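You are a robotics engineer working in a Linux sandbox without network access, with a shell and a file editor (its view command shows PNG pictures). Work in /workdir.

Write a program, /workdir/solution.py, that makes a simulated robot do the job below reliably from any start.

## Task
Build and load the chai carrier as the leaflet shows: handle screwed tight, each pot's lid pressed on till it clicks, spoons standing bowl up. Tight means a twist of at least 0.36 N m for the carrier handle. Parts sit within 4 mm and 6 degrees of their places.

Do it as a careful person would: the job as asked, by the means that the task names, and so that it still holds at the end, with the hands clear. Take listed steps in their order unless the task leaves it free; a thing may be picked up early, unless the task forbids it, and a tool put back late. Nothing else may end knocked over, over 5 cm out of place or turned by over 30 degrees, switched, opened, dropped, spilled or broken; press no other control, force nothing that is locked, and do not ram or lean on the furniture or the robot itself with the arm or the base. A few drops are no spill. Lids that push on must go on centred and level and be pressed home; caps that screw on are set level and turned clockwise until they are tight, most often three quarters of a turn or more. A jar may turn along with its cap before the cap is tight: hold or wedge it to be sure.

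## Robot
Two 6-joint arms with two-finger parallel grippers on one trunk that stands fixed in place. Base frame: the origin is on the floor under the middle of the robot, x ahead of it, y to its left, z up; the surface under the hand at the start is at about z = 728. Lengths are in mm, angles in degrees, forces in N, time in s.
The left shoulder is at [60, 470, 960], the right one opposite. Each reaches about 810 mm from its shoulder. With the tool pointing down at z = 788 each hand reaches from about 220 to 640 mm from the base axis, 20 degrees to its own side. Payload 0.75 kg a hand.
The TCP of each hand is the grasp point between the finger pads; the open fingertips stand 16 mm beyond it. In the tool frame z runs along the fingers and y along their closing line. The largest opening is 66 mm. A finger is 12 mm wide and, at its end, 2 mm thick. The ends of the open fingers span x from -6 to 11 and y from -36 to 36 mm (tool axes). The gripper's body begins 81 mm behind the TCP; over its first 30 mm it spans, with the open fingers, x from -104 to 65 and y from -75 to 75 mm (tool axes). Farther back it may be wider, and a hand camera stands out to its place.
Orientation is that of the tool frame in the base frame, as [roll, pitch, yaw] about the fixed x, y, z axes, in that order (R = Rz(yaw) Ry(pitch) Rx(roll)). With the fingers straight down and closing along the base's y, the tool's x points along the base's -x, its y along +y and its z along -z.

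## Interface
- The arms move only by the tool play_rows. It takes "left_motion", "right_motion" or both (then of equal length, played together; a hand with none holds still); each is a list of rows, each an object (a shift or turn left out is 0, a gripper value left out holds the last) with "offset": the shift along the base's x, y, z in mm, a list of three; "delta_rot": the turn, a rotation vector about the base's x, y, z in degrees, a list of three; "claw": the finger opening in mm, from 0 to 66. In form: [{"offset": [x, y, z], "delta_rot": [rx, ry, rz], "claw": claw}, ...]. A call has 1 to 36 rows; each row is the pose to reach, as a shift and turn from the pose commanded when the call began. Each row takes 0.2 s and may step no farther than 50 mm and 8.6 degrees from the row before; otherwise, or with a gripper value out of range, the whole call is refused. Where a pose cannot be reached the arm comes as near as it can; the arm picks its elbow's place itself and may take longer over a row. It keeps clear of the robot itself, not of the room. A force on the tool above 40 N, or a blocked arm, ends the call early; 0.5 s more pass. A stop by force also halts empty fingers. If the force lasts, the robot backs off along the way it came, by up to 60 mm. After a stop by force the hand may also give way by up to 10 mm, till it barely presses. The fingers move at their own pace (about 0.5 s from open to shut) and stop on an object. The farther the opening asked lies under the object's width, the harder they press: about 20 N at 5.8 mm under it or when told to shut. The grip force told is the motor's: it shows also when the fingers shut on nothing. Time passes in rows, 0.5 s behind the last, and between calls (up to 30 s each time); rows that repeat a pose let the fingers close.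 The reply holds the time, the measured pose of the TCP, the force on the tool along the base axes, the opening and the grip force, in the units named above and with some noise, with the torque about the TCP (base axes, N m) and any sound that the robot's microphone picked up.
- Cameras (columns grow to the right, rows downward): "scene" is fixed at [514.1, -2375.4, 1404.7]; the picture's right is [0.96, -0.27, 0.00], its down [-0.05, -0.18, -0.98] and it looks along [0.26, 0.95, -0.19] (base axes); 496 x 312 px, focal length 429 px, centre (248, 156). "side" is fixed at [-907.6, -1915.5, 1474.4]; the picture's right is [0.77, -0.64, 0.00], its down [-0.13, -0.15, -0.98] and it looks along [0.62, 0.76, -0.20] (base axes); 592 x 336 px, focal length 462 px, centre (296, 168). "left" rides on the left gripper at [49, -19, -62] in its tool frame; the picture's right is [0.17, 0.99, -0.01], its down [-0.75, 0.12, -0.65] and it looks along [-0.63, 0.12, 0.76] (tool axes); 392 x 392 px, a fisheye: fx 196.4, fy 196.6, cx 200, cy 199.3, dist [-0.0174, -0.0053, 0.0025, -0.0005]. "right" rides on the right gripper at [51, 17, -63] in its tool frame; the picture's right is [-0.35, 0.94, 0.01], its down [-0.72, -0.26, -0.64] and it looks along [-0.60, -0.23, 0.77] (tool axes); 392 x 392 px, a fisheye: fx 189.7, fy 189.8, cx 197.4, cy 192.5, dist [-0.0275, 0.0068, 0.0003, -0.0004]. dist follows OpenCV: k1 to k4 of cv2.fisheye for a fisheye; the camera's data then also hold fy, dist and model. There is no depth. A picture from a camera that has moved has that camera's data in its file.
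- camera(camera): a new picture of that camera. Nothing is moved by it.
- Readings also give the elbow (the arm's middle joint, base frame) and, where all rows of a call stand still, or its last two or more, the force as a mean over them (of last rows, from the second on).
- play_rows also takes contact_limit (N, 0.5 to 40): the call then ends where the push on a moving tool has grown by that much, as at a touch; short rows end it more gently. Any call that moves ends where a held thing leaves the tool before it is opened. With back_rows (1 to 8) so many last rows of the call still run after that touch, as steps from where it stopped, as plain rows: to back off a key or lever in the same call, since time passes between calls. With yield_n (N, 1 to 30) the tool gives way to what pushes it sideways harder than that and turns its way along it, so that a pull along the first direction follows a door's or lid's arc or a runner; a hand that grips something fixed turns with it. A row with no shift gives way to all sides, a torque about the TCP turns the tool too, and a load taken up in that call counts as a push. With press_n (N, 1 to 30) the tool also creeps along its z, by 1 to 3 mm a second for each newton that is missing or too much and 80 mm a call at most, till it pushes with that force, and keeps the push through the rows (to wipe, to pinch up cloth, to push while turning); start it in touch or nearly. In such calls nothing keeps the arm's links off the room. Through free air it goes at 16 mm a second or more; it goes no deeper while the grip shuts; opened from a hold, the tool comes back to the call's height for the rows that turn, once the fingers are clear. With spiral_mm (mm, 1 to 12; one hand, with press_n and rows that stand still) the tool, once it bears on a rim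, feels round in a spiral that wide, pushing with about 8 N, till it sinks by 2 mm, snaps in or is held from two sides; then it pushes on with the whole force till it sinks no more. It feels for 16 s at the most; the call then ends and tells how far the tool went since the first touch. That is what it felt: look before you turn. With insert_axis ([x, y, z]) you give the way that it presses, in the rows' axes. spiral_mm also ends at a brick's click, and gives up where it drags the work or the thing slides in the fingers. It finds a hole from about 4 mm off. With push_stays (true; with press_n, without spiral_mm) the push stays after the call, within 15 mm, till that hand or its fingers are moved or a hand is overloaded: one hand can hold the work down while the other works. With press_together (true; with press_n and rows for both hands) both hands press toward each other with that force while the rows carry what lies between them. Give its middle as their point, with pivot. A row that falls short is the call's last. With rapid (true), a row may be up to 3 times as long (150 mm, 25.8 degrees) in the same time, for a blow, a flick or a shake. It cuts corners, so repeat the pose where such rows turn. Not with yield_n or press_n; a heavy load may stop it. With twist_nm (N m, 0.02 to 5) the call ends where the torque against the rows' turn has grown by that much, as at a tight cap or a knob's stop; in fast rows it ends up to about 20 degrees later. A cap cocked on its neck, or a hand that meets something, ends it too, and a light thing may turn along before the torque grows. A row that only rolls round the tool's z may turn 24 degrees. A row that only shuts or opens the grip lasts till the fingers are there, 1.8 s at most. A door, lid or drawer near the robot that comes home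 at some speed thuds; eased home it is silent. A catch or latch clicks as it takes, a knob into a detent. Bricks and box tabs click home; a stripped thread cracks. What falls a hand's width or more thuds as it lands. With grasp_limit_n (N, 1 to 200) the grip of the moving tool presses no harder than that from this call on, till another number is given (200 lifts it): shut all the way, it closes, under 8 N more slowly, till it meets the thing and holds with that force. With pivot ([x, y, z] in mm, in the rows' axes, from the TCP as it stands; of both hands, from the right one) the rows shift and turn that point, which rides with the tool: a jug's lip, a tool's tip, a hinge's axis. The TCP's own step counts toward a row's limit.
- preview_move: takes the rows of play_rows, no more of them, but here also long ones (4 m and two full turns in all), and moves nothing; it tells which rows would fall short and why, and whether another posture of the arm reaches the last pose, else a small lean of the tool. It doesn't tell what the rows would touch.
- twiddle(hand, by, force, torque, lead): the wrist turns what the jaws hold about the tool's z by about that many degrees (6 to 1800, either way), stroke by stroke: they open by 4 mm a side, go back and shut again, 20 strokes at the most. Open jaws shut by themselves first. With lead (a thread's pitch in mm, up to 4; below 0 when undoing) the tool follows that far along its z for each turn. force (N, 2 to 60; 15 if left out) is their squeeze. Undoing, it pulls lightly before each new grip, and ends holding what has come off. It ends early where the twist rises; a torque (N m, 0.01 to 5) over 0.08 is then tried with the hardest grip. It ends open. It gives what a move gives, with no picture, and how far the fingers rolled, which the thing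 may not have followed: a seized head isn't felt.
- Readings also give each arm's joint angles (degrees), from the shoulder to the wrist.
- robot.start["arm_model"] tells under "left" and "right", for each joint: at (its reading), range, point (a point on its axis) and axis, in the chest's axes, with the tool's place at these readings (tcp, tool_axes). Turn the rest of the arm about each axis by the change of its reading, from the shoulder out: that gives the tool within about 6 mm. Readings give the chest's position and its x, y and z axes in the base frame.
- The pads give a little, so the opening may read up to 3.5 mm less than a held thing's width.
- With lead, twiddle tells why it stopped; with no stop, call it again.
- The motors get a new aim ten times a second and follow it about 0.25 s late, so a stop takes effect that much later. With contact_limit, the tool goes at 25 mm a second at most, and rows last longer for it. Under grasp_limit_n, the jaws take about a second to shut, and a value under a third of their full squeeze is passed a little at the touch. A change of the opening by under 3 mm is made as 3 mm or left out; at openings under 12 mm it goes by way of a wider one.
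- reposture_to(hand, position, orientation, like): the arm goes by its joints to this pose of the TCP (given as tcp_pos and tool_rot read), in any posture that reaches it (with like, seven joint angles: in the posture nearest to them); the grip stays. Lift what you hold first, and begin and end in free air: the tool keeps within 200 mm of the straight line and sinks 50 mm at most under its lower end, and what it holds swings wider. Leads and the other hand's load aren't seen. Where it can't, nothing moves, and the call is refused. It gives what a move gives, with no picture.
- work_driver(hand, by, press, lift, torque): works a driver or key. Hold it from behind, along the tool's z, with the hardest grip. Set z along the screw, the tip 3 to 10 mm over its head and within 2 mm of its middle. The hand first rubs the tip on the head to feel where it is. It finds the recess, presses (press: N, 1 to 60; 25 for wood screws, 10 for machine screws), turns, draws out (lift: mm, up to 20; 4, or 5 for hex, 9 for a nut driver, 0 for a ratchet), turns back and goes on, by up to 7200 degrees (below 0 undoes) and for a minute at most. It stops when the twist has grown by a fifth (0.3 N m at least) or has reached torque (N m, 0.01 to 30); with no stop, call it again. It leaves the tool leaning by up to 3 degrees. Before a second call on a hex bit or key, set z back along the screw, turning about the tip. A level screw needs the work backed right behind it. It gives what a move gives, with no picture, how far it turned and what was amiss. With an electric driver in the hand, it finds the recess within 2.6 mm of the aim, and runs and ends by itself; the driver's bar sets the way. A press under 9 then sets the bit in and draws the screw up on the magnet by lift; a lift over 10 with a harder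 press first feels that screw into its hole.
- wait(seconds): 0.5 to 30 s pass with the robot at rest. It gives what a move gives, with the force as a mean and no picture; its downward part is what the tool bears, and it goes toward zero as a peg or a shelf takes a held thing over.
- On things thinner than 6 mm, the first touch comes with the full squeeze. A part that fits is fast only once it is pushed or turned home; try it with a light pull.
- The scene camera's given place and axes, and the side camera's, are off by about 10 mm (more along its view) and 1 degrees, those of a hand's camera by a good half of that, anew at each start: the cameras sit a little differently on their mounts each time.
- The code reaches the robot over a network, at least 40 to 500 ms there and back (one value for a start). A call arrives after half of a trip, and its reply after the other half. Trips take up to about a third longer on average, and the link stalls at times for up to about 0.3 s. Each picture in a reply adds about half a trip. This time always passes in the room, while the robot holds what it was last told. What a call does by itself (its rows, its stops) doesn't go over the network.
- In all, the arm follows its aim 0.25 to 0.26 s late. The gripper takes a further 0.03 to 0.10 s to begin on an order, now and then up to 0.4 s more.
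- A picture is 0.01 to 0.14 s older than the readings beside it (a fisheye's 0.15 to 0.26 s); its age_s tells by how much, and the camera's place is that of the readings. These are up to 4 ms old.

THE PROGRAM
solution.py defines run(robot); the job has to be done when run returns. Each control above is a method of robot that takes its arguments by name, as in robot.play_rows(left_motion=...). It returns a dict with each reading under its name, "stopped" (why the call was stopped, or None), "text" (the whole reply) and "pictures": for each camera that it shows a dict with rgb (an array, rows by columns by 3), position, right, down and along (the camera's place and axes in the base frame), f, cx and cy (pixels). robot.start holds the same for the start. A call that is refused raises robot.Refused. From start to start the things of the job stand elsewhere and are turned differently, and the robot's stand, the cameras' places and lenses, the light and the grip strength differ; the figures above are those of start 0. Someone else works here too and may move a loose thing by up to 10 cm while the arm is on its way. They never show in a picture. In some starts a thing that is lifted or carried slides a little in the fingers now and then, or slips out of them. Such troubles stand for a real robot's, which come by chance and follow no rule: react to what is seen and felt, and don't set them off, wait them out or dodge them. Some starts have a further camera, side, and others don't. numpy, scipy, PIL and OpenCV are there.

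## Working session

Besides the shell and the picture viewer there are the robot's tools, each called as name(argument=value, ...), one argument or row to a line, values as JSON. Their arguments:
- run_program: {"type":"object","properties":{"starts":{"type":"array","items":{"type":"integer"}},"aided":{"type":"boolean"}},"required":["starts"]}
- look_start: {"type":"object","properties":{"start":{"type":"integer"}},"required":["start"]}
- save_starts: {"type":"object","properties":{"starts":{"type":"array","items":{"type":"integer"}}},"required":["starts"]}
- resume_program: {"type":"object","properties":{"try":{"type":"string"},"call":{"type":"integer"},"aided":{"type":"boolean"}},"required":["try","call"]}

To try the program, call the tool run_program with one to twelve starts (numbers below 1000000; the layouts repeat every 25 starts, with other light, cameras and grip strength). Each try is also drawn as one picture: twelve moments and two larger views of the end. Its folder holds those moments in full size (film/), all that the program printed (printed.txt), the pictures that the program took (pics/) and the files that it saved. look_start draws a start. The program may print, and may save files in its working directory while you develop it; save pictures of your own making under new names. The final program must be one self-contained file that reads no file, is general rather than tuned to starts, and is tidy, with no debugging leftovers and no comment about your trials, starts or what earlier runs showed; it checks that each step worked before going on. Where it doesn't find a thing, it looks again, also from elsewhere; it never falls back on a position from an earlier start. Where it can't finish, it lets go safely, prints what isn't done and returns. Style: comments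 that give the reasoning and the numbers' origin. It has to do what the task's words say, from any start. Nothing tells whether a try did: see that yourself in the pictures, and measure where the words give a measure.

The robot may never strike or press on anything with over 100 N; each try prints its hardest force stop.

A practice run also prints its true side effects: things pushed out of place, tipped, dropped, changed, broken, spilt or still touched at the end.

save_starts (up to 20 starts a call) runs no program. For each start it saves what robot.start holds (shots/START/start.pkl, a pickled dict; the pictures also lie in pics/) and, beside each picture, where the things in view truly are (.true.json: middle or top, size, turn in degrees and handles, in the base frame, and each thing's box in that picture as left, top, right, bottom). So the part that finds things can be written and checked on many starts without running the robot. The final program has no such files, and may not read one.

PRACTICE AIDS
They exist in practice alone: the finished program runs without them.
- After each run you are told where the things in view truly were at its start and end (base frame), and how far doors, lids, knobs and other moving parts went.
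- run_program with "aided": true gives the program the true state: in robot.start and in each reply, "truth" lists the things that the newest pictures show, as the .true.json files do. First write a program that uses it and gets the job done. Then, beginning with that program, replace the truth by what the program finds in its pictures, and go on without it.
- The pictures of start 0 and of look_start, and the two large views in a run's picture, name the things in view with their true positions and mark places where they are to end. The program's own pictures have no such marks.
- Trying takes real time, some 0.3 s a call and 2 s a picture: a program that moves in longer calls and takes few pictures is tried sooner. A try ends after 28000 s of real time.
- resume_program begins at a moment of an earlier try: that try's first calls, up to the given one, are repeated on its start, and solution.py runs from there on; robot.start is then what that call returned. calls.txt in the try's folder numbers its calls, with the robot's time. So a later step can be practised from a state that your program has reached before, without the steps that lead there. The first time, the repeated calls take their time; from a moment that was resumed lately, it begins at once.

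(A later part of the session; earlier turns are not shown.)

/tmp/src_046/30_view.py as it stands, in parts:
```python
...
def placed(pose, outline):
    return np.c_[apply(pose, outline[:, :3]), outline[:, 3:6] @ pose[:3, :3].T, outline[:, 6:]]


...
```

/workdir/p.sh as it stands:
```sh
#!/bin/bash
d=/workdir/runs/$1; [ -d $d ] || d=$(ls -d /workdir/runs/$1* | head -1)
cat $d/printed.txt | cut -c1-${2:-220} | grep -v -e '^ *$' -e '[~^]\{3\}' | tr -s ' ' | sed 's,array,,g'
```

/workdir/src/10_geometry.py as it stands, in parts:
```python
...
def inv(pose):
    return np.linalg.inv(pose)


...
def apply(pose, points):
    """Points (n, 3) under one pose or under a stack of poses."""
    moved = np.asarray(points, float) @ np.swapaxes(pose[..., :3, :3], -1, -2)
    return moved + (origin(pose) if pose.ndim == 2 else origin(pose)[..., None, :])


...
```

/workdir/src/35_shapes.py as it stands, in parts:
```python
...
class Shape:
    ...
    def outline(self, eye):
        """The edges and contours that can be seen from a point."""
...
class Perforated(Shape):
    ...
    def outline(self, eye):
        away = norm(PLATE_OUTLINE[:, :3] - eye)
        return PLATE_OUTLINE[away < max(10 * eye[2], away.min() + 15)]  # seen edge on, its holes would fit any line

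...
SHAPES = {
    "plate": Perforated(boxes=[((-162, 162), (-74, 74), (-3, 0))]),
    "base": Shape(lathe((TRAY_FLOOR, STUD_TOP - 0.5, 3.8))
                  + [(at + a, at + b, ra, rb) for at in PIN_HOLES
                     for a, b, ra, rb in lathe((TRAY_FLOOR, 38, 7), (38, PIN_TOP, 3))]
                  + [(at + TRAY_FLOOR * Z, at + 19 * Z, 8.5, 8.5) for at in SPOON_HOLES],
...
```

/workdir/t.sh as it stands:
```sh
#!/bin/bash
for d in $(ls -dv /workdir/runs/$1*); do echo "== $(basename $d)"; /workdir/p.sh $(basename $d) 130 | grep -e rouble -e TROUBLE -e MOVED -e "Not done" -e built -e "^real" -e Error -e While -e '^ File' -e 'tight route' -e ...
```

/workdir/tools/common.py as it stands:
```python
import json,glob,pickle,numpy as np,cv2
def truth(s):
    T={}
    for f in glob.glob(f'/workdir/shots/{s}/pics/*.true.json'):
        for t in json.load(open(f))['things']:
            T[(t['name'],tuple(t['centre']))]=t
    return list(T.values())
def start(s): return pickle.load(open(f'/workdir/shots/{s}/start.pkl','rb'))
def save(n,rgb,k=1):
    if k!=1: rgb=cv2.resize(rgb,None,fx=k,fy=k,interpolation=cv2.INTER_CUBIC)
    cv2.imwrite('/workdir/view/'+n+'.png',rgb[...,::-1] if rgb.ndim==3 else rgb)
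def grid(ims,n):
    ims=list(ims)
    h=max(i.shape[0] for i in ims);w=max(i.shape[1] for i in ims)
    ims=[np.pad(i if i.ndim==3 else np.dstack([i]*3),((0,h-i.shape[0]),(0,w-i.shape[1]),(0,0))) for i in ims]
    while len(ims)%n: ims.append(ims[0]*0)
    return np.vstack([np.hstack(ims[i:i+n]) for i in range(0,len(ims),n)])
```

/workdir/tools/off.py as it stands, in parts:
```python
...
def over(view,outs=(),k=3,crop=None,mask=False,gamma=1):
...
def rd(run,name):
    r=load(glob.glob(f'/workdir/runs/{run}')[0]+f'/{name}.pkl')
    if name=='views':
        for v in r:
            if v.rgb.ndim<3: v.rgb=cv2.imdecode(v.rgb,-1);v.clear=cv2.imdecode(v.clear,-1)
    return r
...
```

run_program(
  starts=[166,167,171,172,174,188,177,193],
  aided=true,
)

```text
start 166: the program ran to its end; ended at 1407 s after 827 calls; force stops 0; side effects: none; picture: runs/049_start166/film.png
truly, at the start (base frame, mm): carrier base middle [544.0, 133.0, 746.0], turned -86.0 degrees; spacer sleeve middle [568.0, -253.0, 735.0], turned 34.0 degrees; ring plate middle [330.0, 95.0, 735.0], turned 94.0 degrees; cutting glass middle [504.0, -177.0, 760.0], turned -75.0 degrees; cutting glass middle [388.0, 333.0, 760.0], turned 11.0 degrees; cutting glass middle [383.0, 441.0, 760.0], turned 88.0 degrees; cutting glass middle [274.0, 360.0, 760.0], turned -62.0 degrees; cutting glass middle [624.0, 403.0, 760.0], turned -37.0 degrees; cutting glass middle [589.0, -105.0, 760.0], turned 14.0 degrees; white sugar pot middle [505.0, 340.0, 753.0], turned -94.0 degrees; green fennel pot middle [494.0, 448.0, 753.0], turned 167.0 degrees; stirring spoon middle [354.0, -178.0, 784.0], turned -77.0 degrees; stirring spoon middle [367.0, -220.0, 784.0], turned -14.0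 degrees; carrier handle middle [386.0, -283.0, 730.0], turned -67.0 degrees; white pot lid middle [429.0, -152.0, 731.0], turned -137.0 degrees; green pot lid middle [674.0, -218.0, 731.0], turned 66.0 degrees
truly, at the end (base frame, mm): carrier base middle [537.0, 129.0, 746.0], turned -82.0 degrees; spacer sleeve middle [538.0, 130.0, 740.0], turned -99.0 degrees; ring plate middle [537.0, 129.0, 758.0], turned -83.0 degrees; cutting glass middle [583.0, 84.0, 765.0], turned -77.0 degrees; cutting glass middle [570.0, 184.0, 765.0], turned 129.0 degrees; cutting glass middle [479.0, 250.0, 765.0], turned -24.0 degrees; cutting glass middle [490.0, 173.0, 765.0], turned 126.0 degrees; cutting glass middle [560.0, 261.0, 765.0], turned -78.0 degrees; cutting glass middle [504.0, 75.0, 765.0], turned 42.0 degrees; white sugar pot middle [593.0, 7.0, 758.0], turned -87.0 degrees; green fennel pot middle [513.0, -2.0, 758.0], turned 106.0 degrees; stirring spoon middle [593.0, 132.0, 783.0], turned -132.0 degrees; stirring spoon middle [482.0, 120.0, 783.0], turned 34.0 degrees; carrier handle middle [537.0, 129.0, 830.0], turned -173.0 degrees; white pot lid middle [593.0, 7.0, 797.0], turned -59.0 degrees; green pot lid middle [513.0, -2.0, 797.0], turned 173.0 degrees

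start 167: the program ran to its end; ended at 1415 s after 840 calls; force stops 0; side effects: none; picture: runs/049_start167/film.png
truly, at the start (base frame, mm): carrier base middle [556.0, 44.0, 756.0], turned -93.0 degrees; spacer sleeve middle [368.0, -404.0, 745.0], turned 89.0 degrees; ring plate middle [372.0, 23.0, 746.0], turned -88.0 degrees; cutting glass middle [493.0, -358.0, 771.0], turned -33.0 degrees; cutting glass middle [336.0, 348.0, 771.0], turned -64.0 degrees; cutting glass middle [438.0, 237.0, 771.0], turned 177.0 degrees; cutting glass middle [461.0, 359.0, 771.0], turned -6.0 degrees; cutting glass middle [609.0, 266.0, 771.0], turned 24.0 degrees; cutting glass middle [353.0, 247.0, 771.0], turned -168.0 degrees; white sugar pot middle [599.0, 355.0, 763.0], turned -66.0 degrees; green fennel pot middle [611.0, -354.0, 763.0], turned 70.0 degrees; stirring spoon middle [363.0, -253.0, 794.0], turned -164.0 degrees; stirring spoon middle [360.0, -292.0, 794.0], turned -6.0 degrees; carrier handle middle [589.0, -228.0, 740.0], turned 31.0 degrees; white pot lid middle [456.0, -234.0, 742.0], turned 99.0 degrees; green pot lid middle [683.0, -306.0, 742.0], turned -102.0 degrees
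truly, at the end (base frame, mm): carrier base middle [545.0, 39.0, 756.0], turned -93.0 degrees; ring plate middle [545.0, 40.0, 768.0], turned -93.0 degrees; cutting glass middle [582.0, -12.0, 776.0], turned -47.0 degrees; cutting glass middle [509.0, 169.0, 776.0], turned -129.0 degrees; cutting glass middle [586.0, 89.0, 776.0], turned -37.0 degrees; cutting glass middle [590.0, 167.0, 776.0], turned -49.0 degrees; cutting glass middle [501.0, -8.0, 776.0], turned 81.0 degrees; cutting glass middle [506.0, 90.0, 776.0], turned 18.0 degrees; white sugar pot middle [578.0, -90.0, 768.0], turned -10.0 degrees; green fennel pot middle [497.0, -87.0, 768.0], turned 135.0 degrees; stirring spoon middle [489.0, 45.0, 793.0], turned -153.0 degrees; stirring spoon middle [600.0, 36.0, 793.0], turned -63.0 degrees; carrier handle middle [545.0, 39.0, 841.0], turned 170.0 degrees; white pot lid middle [578.0, -90.0, 808.0], turned 92.0 degrees; green pot lid middle [497.0, -87.0, 808.0], turned 5.0 degrees; blue tiffin tin middle [444.0, -468.0, 752.0], turned -11.0 degrees

start 171: the program ran to its end; ended at 1937 s after 956 calls; force stops 0; side effects: none; picture: runs/049_start171/film.png
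truly, at the start (base frame, mm): carrier base middle [597.0, 51.0, 758.0], turned -100.0 degrees; spacer sleeve middle [294.0, -342.0, 747.0], turned 95.0 degrees; ring plate middle [403.0, 78.0, 748.0], turned 64.0 degrees; cutting glass middle [430.0, 331.0, 773.0], turned 120.0 degrees; cutting glass middle [357.0, 427.0, 773.0], turned -55.0 degrees; cutting glass middle [623.0, 264.0, 773.0], turned 84.0 degrees; cutting glass middle [498.0, 412.0, 773.0], turned -165.0 degrees; cutting glass middle [782.0, 246.0, 773.0], turned -82.0 degrees; cutting glass middle [731.0, 365.0, 773.0], turned -8.0 degrees; white sugar pot middle [517.0, -176.0, 765.0], turned -17.0 degrees; green fennel pot middle [440.0, -208.0, 765.0], turned 58.0 degrees; stirring spoon middle [316.0, -185.0, 796.0], turned -97.0 degrees; stirring spoon middle [310.0, -228.0, 796.0], turned 22.0 degrees; carrier handle middle [440.0, -280.0, 742.0], turned 87.0 degrees; white pot lid middle [616.0, -209.0, 744.0], turned -35.0 degrees; green pot lid middle [656.0, -322.0, 744.0], turned 5.0 degrees
truly, at the end (base frame, mm): carrier base middle [583.0, 57.0, 758.0], turned -97.0 degrees; spacer sleeve middle [583.0, 56.0, 752.0], turned -142.0 degrees; ring plate middle [583.0, 56.0, 770.0], turned 83.0 degrees; cutting glass middle [616.0, 0.0, 778.0], turned 127.0 degrees; cutting glass middle [549.0, 110.0, 778.0], turned 132.0 degrees; cutting glass middle [536.0, 10.0, 778.0], turned -164.0 degrees; cutting glass middle [628.0, 102.0, 778.0], turned -121.0 degrees; cutting glass middle [556.0, 188.0, 778.0], turned -150.0 degrees; cutting glass middle [636.0, 180.0, 778.0], turned -115.0 degrees; white sugar pot middle [608.0, -75.0, 770.0], turned 23.0 degrees; green fennel pot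 middle [526.0, -66.0, 770.0], turned 161.0 degrees; stirring spoon middle [639.0, 47.0, 795.0], turned -120.0 degrees; stirring spoon middle [528.0, 65.0, 795.0], turned 22.0 degrees; carrier handle middle [583.0, 57.0, 843.0], turned 73.0 degrees; white pot lid middle [608.0, -75.0, 810.0], turned -5.0 degrees; green pot lid middle [526.0, -66.0, 810.0], turned 29.0 degrees

start 172: the program ran to its end; ended at 1563 s after 937 calls; force stops 0; side effects: none; picture: runs/049_start172/film.png
truly, at the start (base frame, mm): carrier base middle [605.0, 31.0, 746.0], turned -89.0 degrees; spacer sleeve middle [493.0, -366.0, 735.0], turned -130.0 degrees; ring plate middle [427.0, 13.0, 736.0], turned 94.0 degrees; cutting glass middle [328.0, 251.0, 761.0], turned -71.0 degrees; cutting glass middle [344.0, 334.0, 761.0], turned -171.0 degrees; cutting glass middle [447.0, 256.0, 761.0], turned -25.0 degrees; cutting glass middle [568.0, 303.0, 761.0], turned -177.0 degrees; cutting glass middle [663.0, 299.0, 761.0], turned 29.0 degrees; cutting glass middle [560.0, -208.0, 761.0], turned -107.0 degrees; white sugar pot middle [457.0, 347.0, 753.0], turned -79.0 degrees; green fennel pot middle [403.0, -401.0, 753.0], turned 117.0 degrees; stirring spoon middle [315.0, -298.0, 784.0], turned -27.0 degrees; stirring spoon middle [312.0, -344.0, 784.0], turned -139.0 degrees; carrier handle middle [432.0, -282.0, 730.0], turned -25.0 degrees; white pot lid middle [711.0, -302.0, 732.0], turned 7.0 degrees; green pot lid middle [607.0, -336.0, 732.0], turned -89.0 degrees
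truly, at the end (base frame, mm): carrier base middle [601.0, 38.0, 746.0], turned -88.0 degrees; spacer sleeve middle [600.0, 38.0, 740.0], turned -150.0 degrees; ring plate middle [600.0, 38.0, 758.0], turned 92.0 degrees; cutting glass middle [561.0, -13.0, 766.0], turned -109.0 degrees; cutting glass middle [632.0, 168.0, 766.0], turned 161.0 degrees; cutting glass middle [638.0, 90.0, 766.0], turned 169.0 degrees; cutting glass middle [556.0, 85.0, 766.0], turned 107.0 degrees; cutting glass middle [553.0, 165.0, 766.0], turned 112.0 degrees; cutting glass middle [642.0, -10.0, 766.0], turned -95.0 degrees; white sugar pot middle [644.0, -89.0, 758.0], turned 154.0 degrees; green fennel pot middle [566.0, -92.0, 758.0], turned -91.0 degrees; stirring spoon middle [545.0, 33.0, 783.0], turned -157.0 degrees; stirring spoon middle [656.0, 44.0, 783.0], turned -56.0 degrees; carrier handle middle [601.0, 38.0, 831.0], turned -179.0 degrees; white pot lid middle [644.0, -89.0, 798.0], turned 108.0 degrees; green pot lid middle [566.0, -92.0, 798.0], turned -60.0 degrees

start 174: the program ran to its end; ended at 1695 s after 811 calls; force stops 0; side effects: none; picture: runs/049_start174/film.png
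truly, at the start (base frame, mm): carrier base middle [574.0, -22.0, 761.0], turned -92.0 degrees; spacer sleeve middle [368.0, -437.0, 750.0], turned -60.0 degrees; ring plate middle [375.0, -39.0, 751.0], turned 92.0 degrees; cutting glass middle [437.0, 274.0, 776.0], turned 31.0 degrees; cutting glass middle [320.0, 275.0, 776.0], turned -136.0 degrees; cutting glass middle [500.0, 235.0, 776.0], turned -31.0 degrees; cutting glass middle [735.0, -321.0, 776.0], turned -69.0 degrees; cutting glass middle [583.0, 204.0, 776.0], turned 15.0 degrees; cutting glass middle [583.0, 300.0, 776.0], turned -116.0 degrees; white sugar pot middle [550.0, -283.0, 768.0], turned 134.0 degrees; green fennel pot middle [362.0, 179.0, 768.0], turned 73.0 degrees; stirring spoon middle [355.0, -311.0, 799.0], turned -53.0 degrees; stirring spoon middle [365.0, -356.0, 799.0], turned -152.0 degrees; carrier handle middle [427.0, -274.0, 748.0], turned 80.0 degrees; white pot lid middle [539.0, -360.0, 747.0], turned 7.0 degrees; green pot lid middle [646.0, -364.0, 747.0], turned -20.0 degrees
truly, at the end (base frame, mm): carrier base middle [572.0, -30.0, 761.0], turned -96.0 degrees; spacer sleeve middle [573.0, -30.0, 755.0], turned -106.0 degrees; ring plate middle [572.0, -31.0, 773.0], turned 84.0 degrees; cutting glass middle [624.0, 93.0, 781.0], turned -4.0 degrees; cutting glass middle [543.0, 100.0, 781.0], turned 128.0 degrees; cutting glass middle [536.0, 23.0, 781.0], turned 174.0 degrees; cutting glass middle [606.0, -84.0, 781.0], turned 35.0 degrees; cutting glass middle [617.0, 15.0, 781.0], turned -101.0 degrees; cutting glass middle [526.0, -76.0, 781.0], turned -32.0 degrees; white sugar pot middle [598.0, -163.0, 773.0], turned 158.0 degrees; green fennel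 pot middle [518.0, -155.0, 773.0], turned -120.0 degrees; stirring spoon middle [517.0, -28.0, 798.0], turned -178.0 degrees; carrier handle middle [572.0, -30.0, 846.0], turned 174.0 degrees; white pot lid middle [598.0, -163.0, 813.0], turned 31.0 degrees; green pot lid middle [518.0, -155.0, 813.0], turned 43.0 degrees; spoon block middle [354.0, -302.0, 751.0], turned -78.0 degrees

start 188: the program ran to its end; ended at 1382 s after 833 calls; force stops 0; side effects: none; picture: runs/049_start188/film.png
truly, at the start (base frame, mm): carrier base middle [510.0, 25.0, 752.0], turned -88.0 degrees; spacer sleeve middle [428.0, -342.0, 741.0], turned -170.0 degrees; ring plate middle [310.0, 31.0, 741.0], turned 93.0 degrees; cutting glass middle [360.0, -248.0, 766.0], turned -84.0 degrees; cutting glass middle [275.0, 356.0, 766.0], turned -111.0 degrees; cutting glass middle [483.0, 247.0, 766.0], turned -74.0 degrees; cutting glass middle [379.0, 353.0, 766.0], turned -91.0 degrees; cutting glass middle [654.0, 380.0, 766.0], turned 18.0 degrees; cutting glass middle [286.0, 258.0, 766.0], turned -13.0 degrees; white sugar pot middle [434.0, -212.0, 759.0], turned -169.0 degrees; green fennel pot middle [389.0, 264.0, 759.0], turned 142.0 degrees; stirring spoon middle [287.0, -262.0, 790.0], turned -109.0 degrees; stirring spoon middle [284.0, -304.0, 790.0], turned 18.0 degrees; carrier handle middle [225.0, -263.0, 737.0], turned 159.0 degrees; white pot lid middle [510.0, -335.0, 737.0], turned -111.0 degrees; green pot lid middle [595.0, -192.0, 737.0], turned -38.0 degrees
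truly, at the end (base frame, mm): carrier base middle [500.0, 25.0, 752.0], turned -88.0 degrees; spacer sleeve middle [500.0, 26.0, 746.0], turned 1.0 degrees; ring plate middle [500.0, 26.0, 764.0], turned -88.0 degrees; cutting glass middle [540.0, -22.0, 771.0], turned 149.0 degrees; cutting glass middle [533.0, 156.0, 771.0], turned -137.0 degrees; cutting glass middle [461.0, -25.0, 771.0], turned 67.0 degrees; cutting glass middle [458.0, 73.0, 771.0], turned 122.0 degrees; cutting glass middle [454.0, 152.0, 771.0], turned -107.0 degrees; cutting glass middle [537.0, 78.0, 771.0], turned 130.0 degrees; white sugar pot middle [544.0, -100.0, 764.0], turned -157.0 degrees; green fennel pot middle [463.0, -102.0, 764.0], turned -156.0 degrees; stirring spoon middle [444.0, 22.0, 789.0], turned 172.0 degrees; stirring spoon middle [560.0, 31.0, 789.0], turned 105.0 degrees; carrier handle middle [500.0, 25.0, 836.0], turned 52.0 degrees; white pot lid middle [544.0, -100.0, 803.0], turned -78.0 degrees; green pot lid middle [463.0, -102.0, 803.0], turned 1.0 degrees

start 177: the program ran to its end; ended at 1591 s after 929 calls; force stops 0; side effects: none; picture: runs/049_start177/film.png
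truly, at the start (base frame, mm): carrier base middle [569.0, 39.0, 755.0], turned -90.0 degrees; spacer sleeve middle [633.0, -212.0, 743.0], turned -115.0 degrees; ring plate middle [369.0, 45.0, 744.0], turned -78.0 degrees; cutting glass middle [329.0, 278.0, 769.0], turned 20.0 degrees; cutting glass middle [368.0, 395.0, 769.0], turned -142.0 degrees; cutting glass middle [696.0, -193.0, 769.0], turned -90.0 degrees; cutting glass middle [249.0, 251.0, 769.0], turned -158.0 degrees; cutting glass middle [535.0, 325.0, 769.0], turned 129.0 degrees; cutting glass middle [261.0, 330.0, 769.0], turned 36.0 degrees; white sugar pot middle [431.0, 255.0, 761.0], turned 117.0 degrees; green fennel pot middle [530.0, -240.0, 761.0], turned 114.0 degrees; stirring spoon middle [413.0, -234.0, 793.0], turned -83.0 degrees; stirring spoon middle [418.0, -278.0, 793.0], turned -92.0 degrees; carrier handle middle [373.0, -218.0, 741.0], turned -57.0 degrees; white pot lid middle [545.0, -325.0, 740.0], turned 162.0 degrees; green pot lid middle [681.0, -278.0, 740.0], turned -169.0 degrees
truly, at the end (base frame, mm): carrier base middle [557.0, 32.0, 755.0], turned -85.0 degrees; spacer sleeve middle [558.0, 32.0, 748.0], turned 118.0 degrees; ring plate middle [557.0, 33.0, 767.0], turned 95.0 degrees; cutting glass middle [591.0, 85.0, 774.0], turned 145.0 degrees; cutting glass middle [504.0, 157.0, 774.0], turned 104.0 degrees; cutting glass middle [600.0, -13.0, 774.0], turned 5.0 degrees; cutting glass middle [513.0, 78.0, 774.0], turned 47.0 degrees; cutting glass middle [521.0, -21.0, 774.0], turned -116.0 degrees; cutting glass middle [585.0, 164.0, 774.0], turned 31.0 degrees; white sugar pot middle [607.0, -90.0, 766.0], turned 171.0 degrees; green fennel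 pot middle [529.0, -98.0, 766.0], turned -163.0 degrees; stirring spoon middle [502.0, 25.0, 792.0], turned -169.0 degrees; stirring spoon middle [613.0, 41.0, 791.0], turned -69.0 degrees; carrier handle middle [557.0, 32.0, 839.0], turned -167.0 degrees; white pot lid middle [607.0, -90.0, 806.0], turned -179.0 degrees; green pot lid middle [529.0, -98.0, 806.0], turned 135.0 degrees

start 193: the program ran to its end; ended at 1485 s after 859 calls; force stops 0; side effects: none; picture: runs/049_start193/film.png
truly, at the start (base frame, mm): carrier base middle [598.0, -67.0, 747.0], turned -85.0 degrees; spacer sleeve middle [429.0, -512.0, 736.0], turned 144.0 degrees; ring plate middle [391.0, -104.0, 737.0], turned 96.0 degrees; cutting glass middle [670.0, 249.0, 762.0], turned -4.0 degrees; cutting glass middle [429.0, 244.0, 762.0], turned -95.0 degrees; cutting glass middle [557.0, 146.0, 762.0], turned 48.0 degrees; cutting glass middle [661.0, -456.0, 762.0], turned 131.0 degrees; cutting glass middle [312.0, 204.0, 762.0], turned -30.0 degrees; cutting glass middle [659.0, -296.0, 762.0], turned 23.0 degrees; white sugar pot middle [312.0, 106.0, 754.0], turned -172.0 degrees; green fennel pot middle [474.0, 173.0, 754.0], turned 157.0 degrees; stirring spoon middle [421.0, -395.0, 785.0], turned -73.0 degrees; stirring spoon middle [433.0, -435.0, 785.0], turned 23.0 degrees; carrier handle middle [561.0, -308.0, 731.0], turned -118.0 degrees; white pot lid middle [583.0, -477.0, 733.0], turned -50.0 degrees; green pot lid middle [734.0, -343.0, 733.0], turned -6.0 degrees
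truly, at the end (base frame, mm): carrier base middle [595.0, -67.0, 747.0], turned -81.0 degrees; ring plate middle [595.0, -67.0, 759.0], turned -81.0 degrees; cutting glass middle [534.0, 53.0, 767.0], turned -26.0 degrees; cutting glass middle [612.0, 64.0, 767.0], turned -117.0 degrees; cutting glass middle [625.0, -12.0, 767.0], turned -53.0 degrees; cutting glass middle [641.0, -109.0, 767.0], turned -150.0 degrees; cutting glass middle [546.0, -24.0, 767.0], turned 180.0 degrees; cutting glass middle [563.0, -121.0, 767.0], turned 71.0 degrees; white sugar pot middle [654.0, -188.0, 759.0], turned -125.0 degrees; green fennel pot middle [575.0, -201.0, 759.0], turned 175.0 degrees; stirring spoon middle [649.0, -61.0, 784.0], turned 142.0 degrees; stirring spoon middle [535.0, -78.0, 784.0], turned 9.0 degrees; carrier handle middle [595.0, -67.0, 832.0], turned -172.0 degrees; white pot lid middle [654.0, -188.0, 799.0], turned -30.0 degrees; green pot lid middle [575.0, -201.0, 799.0], turned 132.0 degrees; spoon block middle [420.0, -387.0, 737.0], turned -74.0 degrees
```

```bash
cd /workdir; ./t.sh 049 22
```

```text
== 049_start166
The carrier is built and loaded.
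real 1679 MB 620 cpu 118
== 049_start167
[566/94] !!MOVED cutting glass [336.0, 348.0, 771.0] [347.0, 271.0, 771.0] 0 hands [107, 724]
Trouble with glass 6 in its hole: the glass is not where it should be.
[567/95] TROUBLE Trouble at insert>fetch>pick>grasp>look_closely
The carrier is built and loaded.
real 1744 MB 730 cpu 137
== 049_start171
Trouble with glass 1 in its hole: the fingers closed to 56.0 mm on the glass.
[462/76] TROUBLE Trouble at insert>fetch>pick>grasp
[681/108] !!MOVED green fennel pot [440.0, -208.0, 765.0] [402.0, -270.0, 765.0] 0 hands [726, 163]
[682/108] !!MOVED green fennel pot [402.0, -270.0, 765.0] [391.0, -286.0, 765.0] 0 hands [740, 180]
Trouble with the green pot in its hole: the green pot is not where it should be.
[710/113] TROUBLE Trouble at insert>fetch>pick>grasp>look_closely
The carrier is built and loaded.
real 2213 MB 474 cpu 149
== 049_start172
[222/66] !!MOVED carrier handle [432.0, -282.0, 730.0] [447.0, -241.0, 730.0] 91 hands [712, 139]
Trouble with the handle screwed on tight: the handle is not where it should be.
[225/67] TROUBLE Trouble at screw_on_handle>insert>fetch>pick>grasp>look_closely
Trouble with the handle screwed on tight: the carrier is not where it was.
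[254/75] TROUBLE Trouble at screw_on_handle>insert>hover
Trouble with the far spoon in its hole: the spoon is not where it should be.
[809/149] TROUBLE Trouble at insert>fetch>grasp>look_closely
The carrier is built and loaded.
real 1804 MB 635 cpu 135
== 049_start174
The carrier is built and loaded.
real 1979 MB 744 cpu 117
== 049_start177
Trouble with the handle screwed on tight: the carrier is not where it was.
[275/78] TROUBLE Trouble at screw_on_handle>insert>hover
[275/78] CLEARING Trouble('the handle cannot be placed as it is held') set_aside>best_place
While clearing the right hand: the handle cannot be placed as it is held.
[275/78] CLEARING Trouble('the handle cannot be placed as it is held') set_aside>best_place
While clearing the right hand: the handle cannot be placed as it is held.
The carrier is built and loaded.
real 1949 MB 677 cpu 172
== 049_start188
[87/38] !!MOVED spacer sleeve [428.0, -342.0, 741.0] [384.0, -381.0, 741.0] 0 hands [829, 96]
Trouble with the sleeve on the stud: the sleeve is not where it should be.
[89/39] TROUBLE Trouble at insert>fetch>pick>grasp>look_closely
The carrier is built and loaded.
real 1662 MB 698 cpu 115
== 049_start193
[211/63] tight route 0.17
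The carrier is built and loaded.
real 1852 MB 475 cpu 111
```

```bash
cd /workdir; ./p.sh 049_start172 170 | sed -n '/CHECKPOINT 3 /,/bar /p'; ./p.sh 049_start177 170 | sed -n '/CHECKPOINT 3 /,/bar /p'; ./p.sh 049_start172 170 | sed -n '/CHECKPOINT 15 /,/CHECKPOINT 16/p'; ./p.sh 049_start171 170 | sed -n '/CHECKPOINT 4 /,/CHECKPOINT 5/p'
```

```text
[221/66] CHECKPOINT 3 clock 418.4
[221/66] PLAN handle right True 4.41 22.8 70.0 [ 0. 10.3 75.1] [414.4 52.3 762.1]
[222/66] !!MOVED carrier handle [432.0, -282.0, 730.0] [447.0, -241.0, 730.0] 91 hands [712, 139]
[225/67] seen handle 0.37 [-5.2 -6.6 2.1 1.2 -0.4 0.9]
Trouble with the handle screwed on tight: the handle is not where it should be.
[225/67] TROUBLE Trouble at screw_on_handle>insert>fetch>pick>grasp>look_closely
[230/68] carrier 0.77 366 [ 0.8 -1.3 0.8 0. 0.1 0.1]
[237/71] looked again []
[237/71] PLAN handle right True 6.34 2.09 90.0 [-22.6 9.2 131.2] [413. 51.8 763.1]
[241/72] seen handle 1.57 [-0.6 -1.5 0.6 0.5 -2.2 0.3]
[245/72] at [-0.9 0.2 -0.4 -0.1 -0.1 -0.1]
[246/72] width 17.7 [-0.9 0.1 -0.3 -0.1 -0. 0.1]
[248/73] hold handle 0.86 87 [-1. -0.4 -0.8 -0.1 -1.1 -0.3] 17.7
[252/74] hold handle 0.91 89 [-0.3 -0.4 0.3 -0.3 1.5 0.2] 17.7
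[252/74] carrier 0.96 49 [ 0.2 0.3 0.1 0.1 0. -0.1]
[254/75] hold handle 0.94 88 [ 0.3 0.1 -0.3 -0.2 -0.1 -0.2] 17.7
[254/75] carrier 0.92 25 [-1.2 0.9 0.1 0. 0. 0. ]
Trouble with the handle screwed on tight: the carrier is not where it was.
[254/75] TROUBLE Trouble at screw_on_handle>insert>hover
[257/76] hold handle 0.87 89 [ 0. -0.1 0.9 0.2 -2.8 -0.4] 17.7
[259/76] put [ 0.1 -0.2 -2.9]
[262/77] seen handle 1.54 [ 0.2 0.2 -3. 2.4 0.9 -0.1]
[265/78] carrier 0.76 356 [ 0.1 0. 0.4 0.1 0.1 -0. ]
[305/97] looked again []
[305/97] PLAN handle right True 6.22 1.97 90.0 [-27.6 8.6 131.2] [413. 51.7 762.7]
[309/98] seen handle 1.56 [-0.7 -0.2 -0.5 -0.2 -0.7 -0.3]
[311/98] at [-0. -0.7 -1.6 0. 0.3 -0.3]
[312/98] width 17.7 [-0.1 -1. -1.2 0.2 0.2 -0.3]
[314/99] hold handle 0.76 156 [-0.6 -0.6 -0.1 -0.2 2.1 0.4] 17.7
[318/100] hold handle 0.85 156 [-0. 0.3 0.8 0.3 0.2 -0.2] 17.7
[318/100] carrier 0.81 117 [-1.1 -0.7 0.8 -0.1 -0.1 -0.3]
[321/100] over [0. 0.4 2.8]
[322/100] enter 1.0 [-0. 0.9 -2.7] [-7.1 -6.4 3.8]
[323/100] enter 1.8 [ -0.7 -1. -10.8] [14.9 9.6 -6.4]
[325/101] carrier 0.8 110 [ 1.4 -2.1 2. -0.1 0.2 -0.1]
[325/101] down True [-0.6 -0.4 -0.7] [(([0., 0.]), 47.0, 0)]
[328/102] carrier 0.77 162 [ 0.4 0.1 1. -0.1 0.3 -0.1]
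[328/102] INSPECT handle 1.69 1.94 1.0 [ 1.2 0.7 -0.8] 1.07 [(([0., 0.]), 47.0, 0)]
[328/102] PLAN plate right True 0.89 14.0 14.0 [131.9 -0. 3.7] [410.3 51.4 758.3]
[332/103] seen plate 1.62 [ 0.3 -1.5 -0.7 0. -0. 0.2]
[335/103] at [ 0.2 0.8 -1.3 -0.1 0.1 0.2]
[336/103] width 27.4 [ 0.5 1.2 -1.2 -0.2 0.2 0.1]
[339/104] bar 1.66 [ 1.1 2.8 42.9] -169.32 [([417.0, 48.0, 836.0], -169.0, 0)]
[227/68] CHECKPOINT 3 clock 440.2
[227/68] PLAN handle right True 4.66 42.83 56.0 [-3.7 10.3 74.4] [370.3 30.1 771.8]
[231/69] seen handle 1.81 [ 2.2 -0.4 -2. -4.3 -1.6 -0.4]
[233/69] at [-0.6 -0.1 0.3 -0.2 -0.2 -0.1]
[234/69] width 9.0 [-0.8 -0. 0.7 -0.1 -0.1 -0. ]
[236/70] hold handle 0.84 102 [-0.8 -0.6 -0.6 -0.9 -0. 0.9] 9.0
[240/71] hold handle 0.92 100 [ 0.1 0.3 -0.3 -0.4 -0.2 0. ] 9.0
[240/71] carrier 0.76 71 [ 0.9 -0. 0.1 -0. -0. 0.3]
[245/71] over [ 0.6 -1. 3.4]
[246/71] enter 1.0 [ 0.5 -0.8 -8.6] [-0.8 -0.7 3.3]
[248/72] carrier 0.31 160 [ 0.7 -0.4 -0.3 -0. -0. -0.4]
[248/72] down False [0.7 0.4 0.3] [(([-0., -0.]), 47.0, 0)]
[251/73] hold handle 0.9 100 [-0.3 -0.3 0. -2.1 1.2 0.7] 9.3
[251/73] carrier 0.83 69 [ 4.3 -3.8 0. 0. -0. -0.8]
[256/73] over [-0.9 -0.6 1.7]
[257/73] enter 1.0 [ 0.2 1.1 -6.2] [-12.1 -11.2 2.9]
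[259/74] carrier 0.4 150 [-1.4 -1. 1.7 -0.2 -0. -0.1]
[259/74] down False [0.1 0.9 0.5] [(([-0., 0.]), 47.0, 0)]
[262/75] hold handle 0.93 96 [-0.3 -0.2 0.2 -0.7 1.3 0.5] 9.3
[262/75] carrier 0.83 54 [ 2.7 -3.7 1.6 -0.1 -0. -0. ]
[266/75] over [ 0.2 -0.2 3.4]
[267/75] enter 1.0 [ 1.6 2.1 -2. ] [-10.1 -9.3 5. ]
[268/75] enter 1.8 [ -0.5 -1.8 -10. ] [13.2 13.2 -6.8]
[270/76] carrier 0.33 174 [-0.9 0.5 1.8 -0.2 0. 0. ]
[270/76] down False [-0.1 0.4 -0.9] [(([0., 0.]), 47.0, 0)]
[273/77] hold handle 0.94 90 [-0.4 -0.4 0. -2. 1. 1.9] 9.3
[273/77] carrier 0.92 37 [ 0.8 -0.4 1.7 -0. -0. 0. ]
[275/78] hold handle 0.95 89 [ 0. -0.2 0.2 -0.2 -0. 0.1] 9.3
[275/78] carrier 0.83 41 [ 2. -1.3 0.7 0. -0. 0.2]
Trouble with the handle screwed on tight: the carrier is not where it was.
[275/78] TROUBLE Trouble at screw_on_handle>insert>hover
[275/78] CLEARING Trouble('the handle cannot be placed as it is held') set_aside>best_place
While clearing the right hand: the handle cannot be placed as it is held.
[275/78] CLEARING Trouble('the handle cannot be placed as it is held') set_aside>best_place
While clearing the right hand: the handle cannot be placed as it is held.
[287/79] carrier 0.71 320 [ 0.6 -0.6 2.1 0. 0.2 -0.3]
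[294/82] looked again []
[294/82] PLAN handle right False 16.35 4.77 1.0 [ 0. 10. 102.5] [ 614. -331.4 738.1]
[297/83] seen handle 1.42 [-0.1 0.2 2.1 -1.6 -0.9 -0.2]
[301/83] at [-0.7 -0.8 -1. 0.1 -0.2 0.1]
[302/83] width 9.0 [-2.1 -1.1 -1. 0.1 -0.3 0.1]
[304/84] hold handle 0.79 105 [-1.8 0.5 2.5 1.4 5.9 0.5] 9.0
[307/85] hold handle 0.8 102 [ 1.1 0. -3.3 -0. -5.8 -0.1] 9.0
[309/85] put [-0.1 0.2 -3.3]
[312/86] seen handle 1.24 [ 1. 0.7 -2. -0.1 0.6 -0.2]
[312/86] PLAN handle right True 6.77 1.15 90.0 [ 21.5 9. 131.2] [363.6 20.5 773.2]
[315/87] seen handle 1.44 [-0.6 0.1 -1.2 -0.5 -3.2 0.3]
[317/87] at [-0. 0.7 -2. 0. 0. 0.1]
[318/87] width 17.4 [-1.3 1.2 -1.7 -0.4 -0.2 0.3]
[320/88] hold handle 0.71 124 [-1.7 0.1 0.6 -0.2 -1. 0.8] 17.4
[323/89] hold handle 0.73 122 [ 0.6 0.1 -1.5 -0.6 1. -0.4] 17.4
[323/89] carrier 0.69 129 [ 0.8 -0.6 2.1 -0.1 0.1 0.3]
[326/89] over [0.3 0.3 3.2]
[327/89] enter 1.0 [ 0.4 0.3 -6.4] [-1.5 -2.6 2.6]
[329/90] carrier 0.66 127 [ 0.3 -1.8 2.3 -0.1 0.2 -0. ]
[329/90] down True [0.8 0.4 0.1] [(([0., 0.]), 47.0, 0)]
[332/91] carrier 0.75 159 [-1.6 0.2 1.5 -0.1 0.2 -0.1]
[332/91] INSPECT handle 1.62 1.54 0.95 [ 1.3 -0.6 -0.1] 1.09 [(([0., 0.]), 47.0, 0)]
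[332/91] PLAN plate right True 2.13 14.0 14.0 [-131.9 -70. 3.7] [361.3 20.7 767.6]
[336/92] seen plate 1.55 [ 2. -1.7 -0.2 0. 0. -0.4]
[339/92] at [-0.3 -1.2 1.1 0.3 0.1 0.1]
[340/92] width 7.2 [-0.5 -0.5 1. 0.2 -0. -0. ]
[343/93] bar 1.78 [ 1.1 0.4 42.6] 37.27 [([367.0, 20.0, 844.0], -142.0, 0)]
[806/148] CHECKPOINT 15 clock 1311.2
[806/148] PLAN spoon right False 6.15 4.19 5.85 [ 2.1 0. 87.1] [ 303.1 -337.8 720.9]
[809/149] seen spoon 0.73 [-0.9 -0.9 -0.1 1. -0.7 -8.1]
Trouble with the far spoon in its hole: the spoon is not where it should be.
[809/149] TROUBLE Trouble at insert>fetch>grasp>look_closely
[814/150] carrier 0.87 306 [-0.4 -0. -0.5 -0. -0. -0.2]
[821/153] looked again []
[821/153] PLAN spoon right False 6.58 6.36 7.95 [ 1.2 0. 87.2] [ 305.8 -342.9 719.8]
[824/154] seen spoon 1.43 [-0.2 -0.5 -0. 0.4 -0.2 -5.2]
[828/154] at [-0.7 -0. 0.1 0.1 -0.1 -0.1]
[829/154] width 4.4 [-0.8 1.5 0.4 -0.3 -0.2 -0.3]
[832/154] PLAN spoon right True 3.09 43.68 42.5 [-4.9 0. 86.1] [469. 42.1 729.8]
[835/155] seen spoon 1.28 [ 0.4 -0.2 -0.1 0.2 0.3 -2.5]
[838/155] at [ 0.2 -0.8 0. 0.2 0.4 -0.3]
[839/155] width 4.8 [ 0.2 -0.7 0. 0.2 0.4 -0.3]
[841/156] hold spoon 0.96 61 [-0.4 0.1 -0. 0. -1.4 -0.3] 4.8
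[844/157] hold spoon 0.95 65 [ 0. 0.5 0. -0. 0.2 -0.7] 4.8
[844/157] carrier 0.75 191 [-0.5 -0.3 -0.3 -0.1 0.1 -0.1]
[847/157] over [-0.1 0.6 4.6]
[848/157] enter None [-1.9 -0.2 -8.9] [-3.5 -3.5 3.7]
[850/157] down True [-0.1 0. 0. ] [(([-2. , 57.5]), 15.0, 2)]
[853/158] carrier 0.7 215 [ 1.1 0.1 0.2 -0.1 -0. -0. ]
[853/158] INSPECT spoon 1.21 1.28 0.48 [ 0.9 -0.9 1.2] 2.71 [(([-4. , 57.2]), 4.0, 4)]
[853/158] spoon shows 1.14
[853/158] CHECKPOINT 16 clock 1399.2
[450/75] CHECKPOINT 4 clock 886.2
[450/75] PLAN glass left False 10.96 56.0 56.0 [-12.4 7.2 91.7] [ 415.7 -132.7 729.3]
[456/76] seen glass 1.99 [ 1.8 -1.9 -0.5 -0. -0. -0. ]
[461/76] at [ 2.5 1.1 1.2 0. 0.1 -0.1]
[462/76] width 56.0 [ 1.8 0.6 1.6 0. 0.2 -0.1]
Trouble with glass 1 in its hole: the fingers closed to 56.0 mm on the glass.
[462/76] TROUBLE Trouble at insert>fetch>pick>grasp
[468/77] carrier 0.91 340 [-4.4 -0.3 0.6 0.4 -0. -0.8]
[474/80] looked again []
[474/80] PLAN glass left True 2.32 0.02 0.0 [ 2.2 -1.2 72. ] [440.7 28.5 733.9]
[477/81] seen glass 2.24 [-0.6 0.1 0.6 0. 0. -0. ]
[481/81] at [-0.3 -0.4 1.1 0.2 -0.1 0.2]
[482/81] width 51.8 [-0.1 0.1 1.2 0.1 -0.1 0.3]
[484/82] hold glass 0.77 91 [ 0.2 0.7 13. -1.6 -0.2 0. ] 52.8
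[487/83] hold glass 0.75 91 [-0.1 0. 0.1 -0. 0. -0. ] 52.8
[487/83] carrier 0.85 237 [ 1.1 0. 0.3 -0. 0.3 0.1]
[492/83] over [-0.7 -0.1 1.7]
[493/83] enter 1.0 [-0.3 -1.1 -2.1] [ 16.5 -18.1 -0.6]
[494/83] enter 1.8 [ 0.3 2.8 -13.4] [-17.7 18.8 -1.1]
[496/83] down True [-0.2 -0.2 -5.2] [(([51.9, 40.6]), 5.0, 2)]
[499/84] carrier 0.89 238 [-0.3 -0.1 -0. 0. 0.3 -0. ]
[499/84] INSPECT glass 1.99 1.97 0.68 [-1.6 -1.6 0.7] 1.29 [(([50.9, 40.5]), 5.0, 0)]
[499/84] CHECKPOINT 5 clock 999.8
```

```bash
cd /workdir/tools && cat > x.py <<'E'
from off import *
ims=[]
for run,idx in (('049_start177',(70,71,76,89)),('049_start172',(73,74))):
  V=rd(run,'views');R=[(r[0],*r[3]) for r in rd(run,'rec')]
  for i in idx:
    v=V[i];c=[r for r in R if r[0]=='carrier' and r[1]<=i][-1]
    o=placed(c[3],SHAPES['plate'].outline(apply(inv(c[3]),v.eye)));print(apply(inv(c[3]),v.eye))
    ims.append(over(v,[o],1.4))
save('a',grid(ims,3))
E
python3 x.py
```

```text
[-25.76 -21.93 177.13]
[-25.45 -22.58 156.33]
[-20.79 -21.7  179.19]
[-98.    27.85 147.22]
[ 74.26 -65.14 141.84]
[ 77.37 -64.95 175.19]
```

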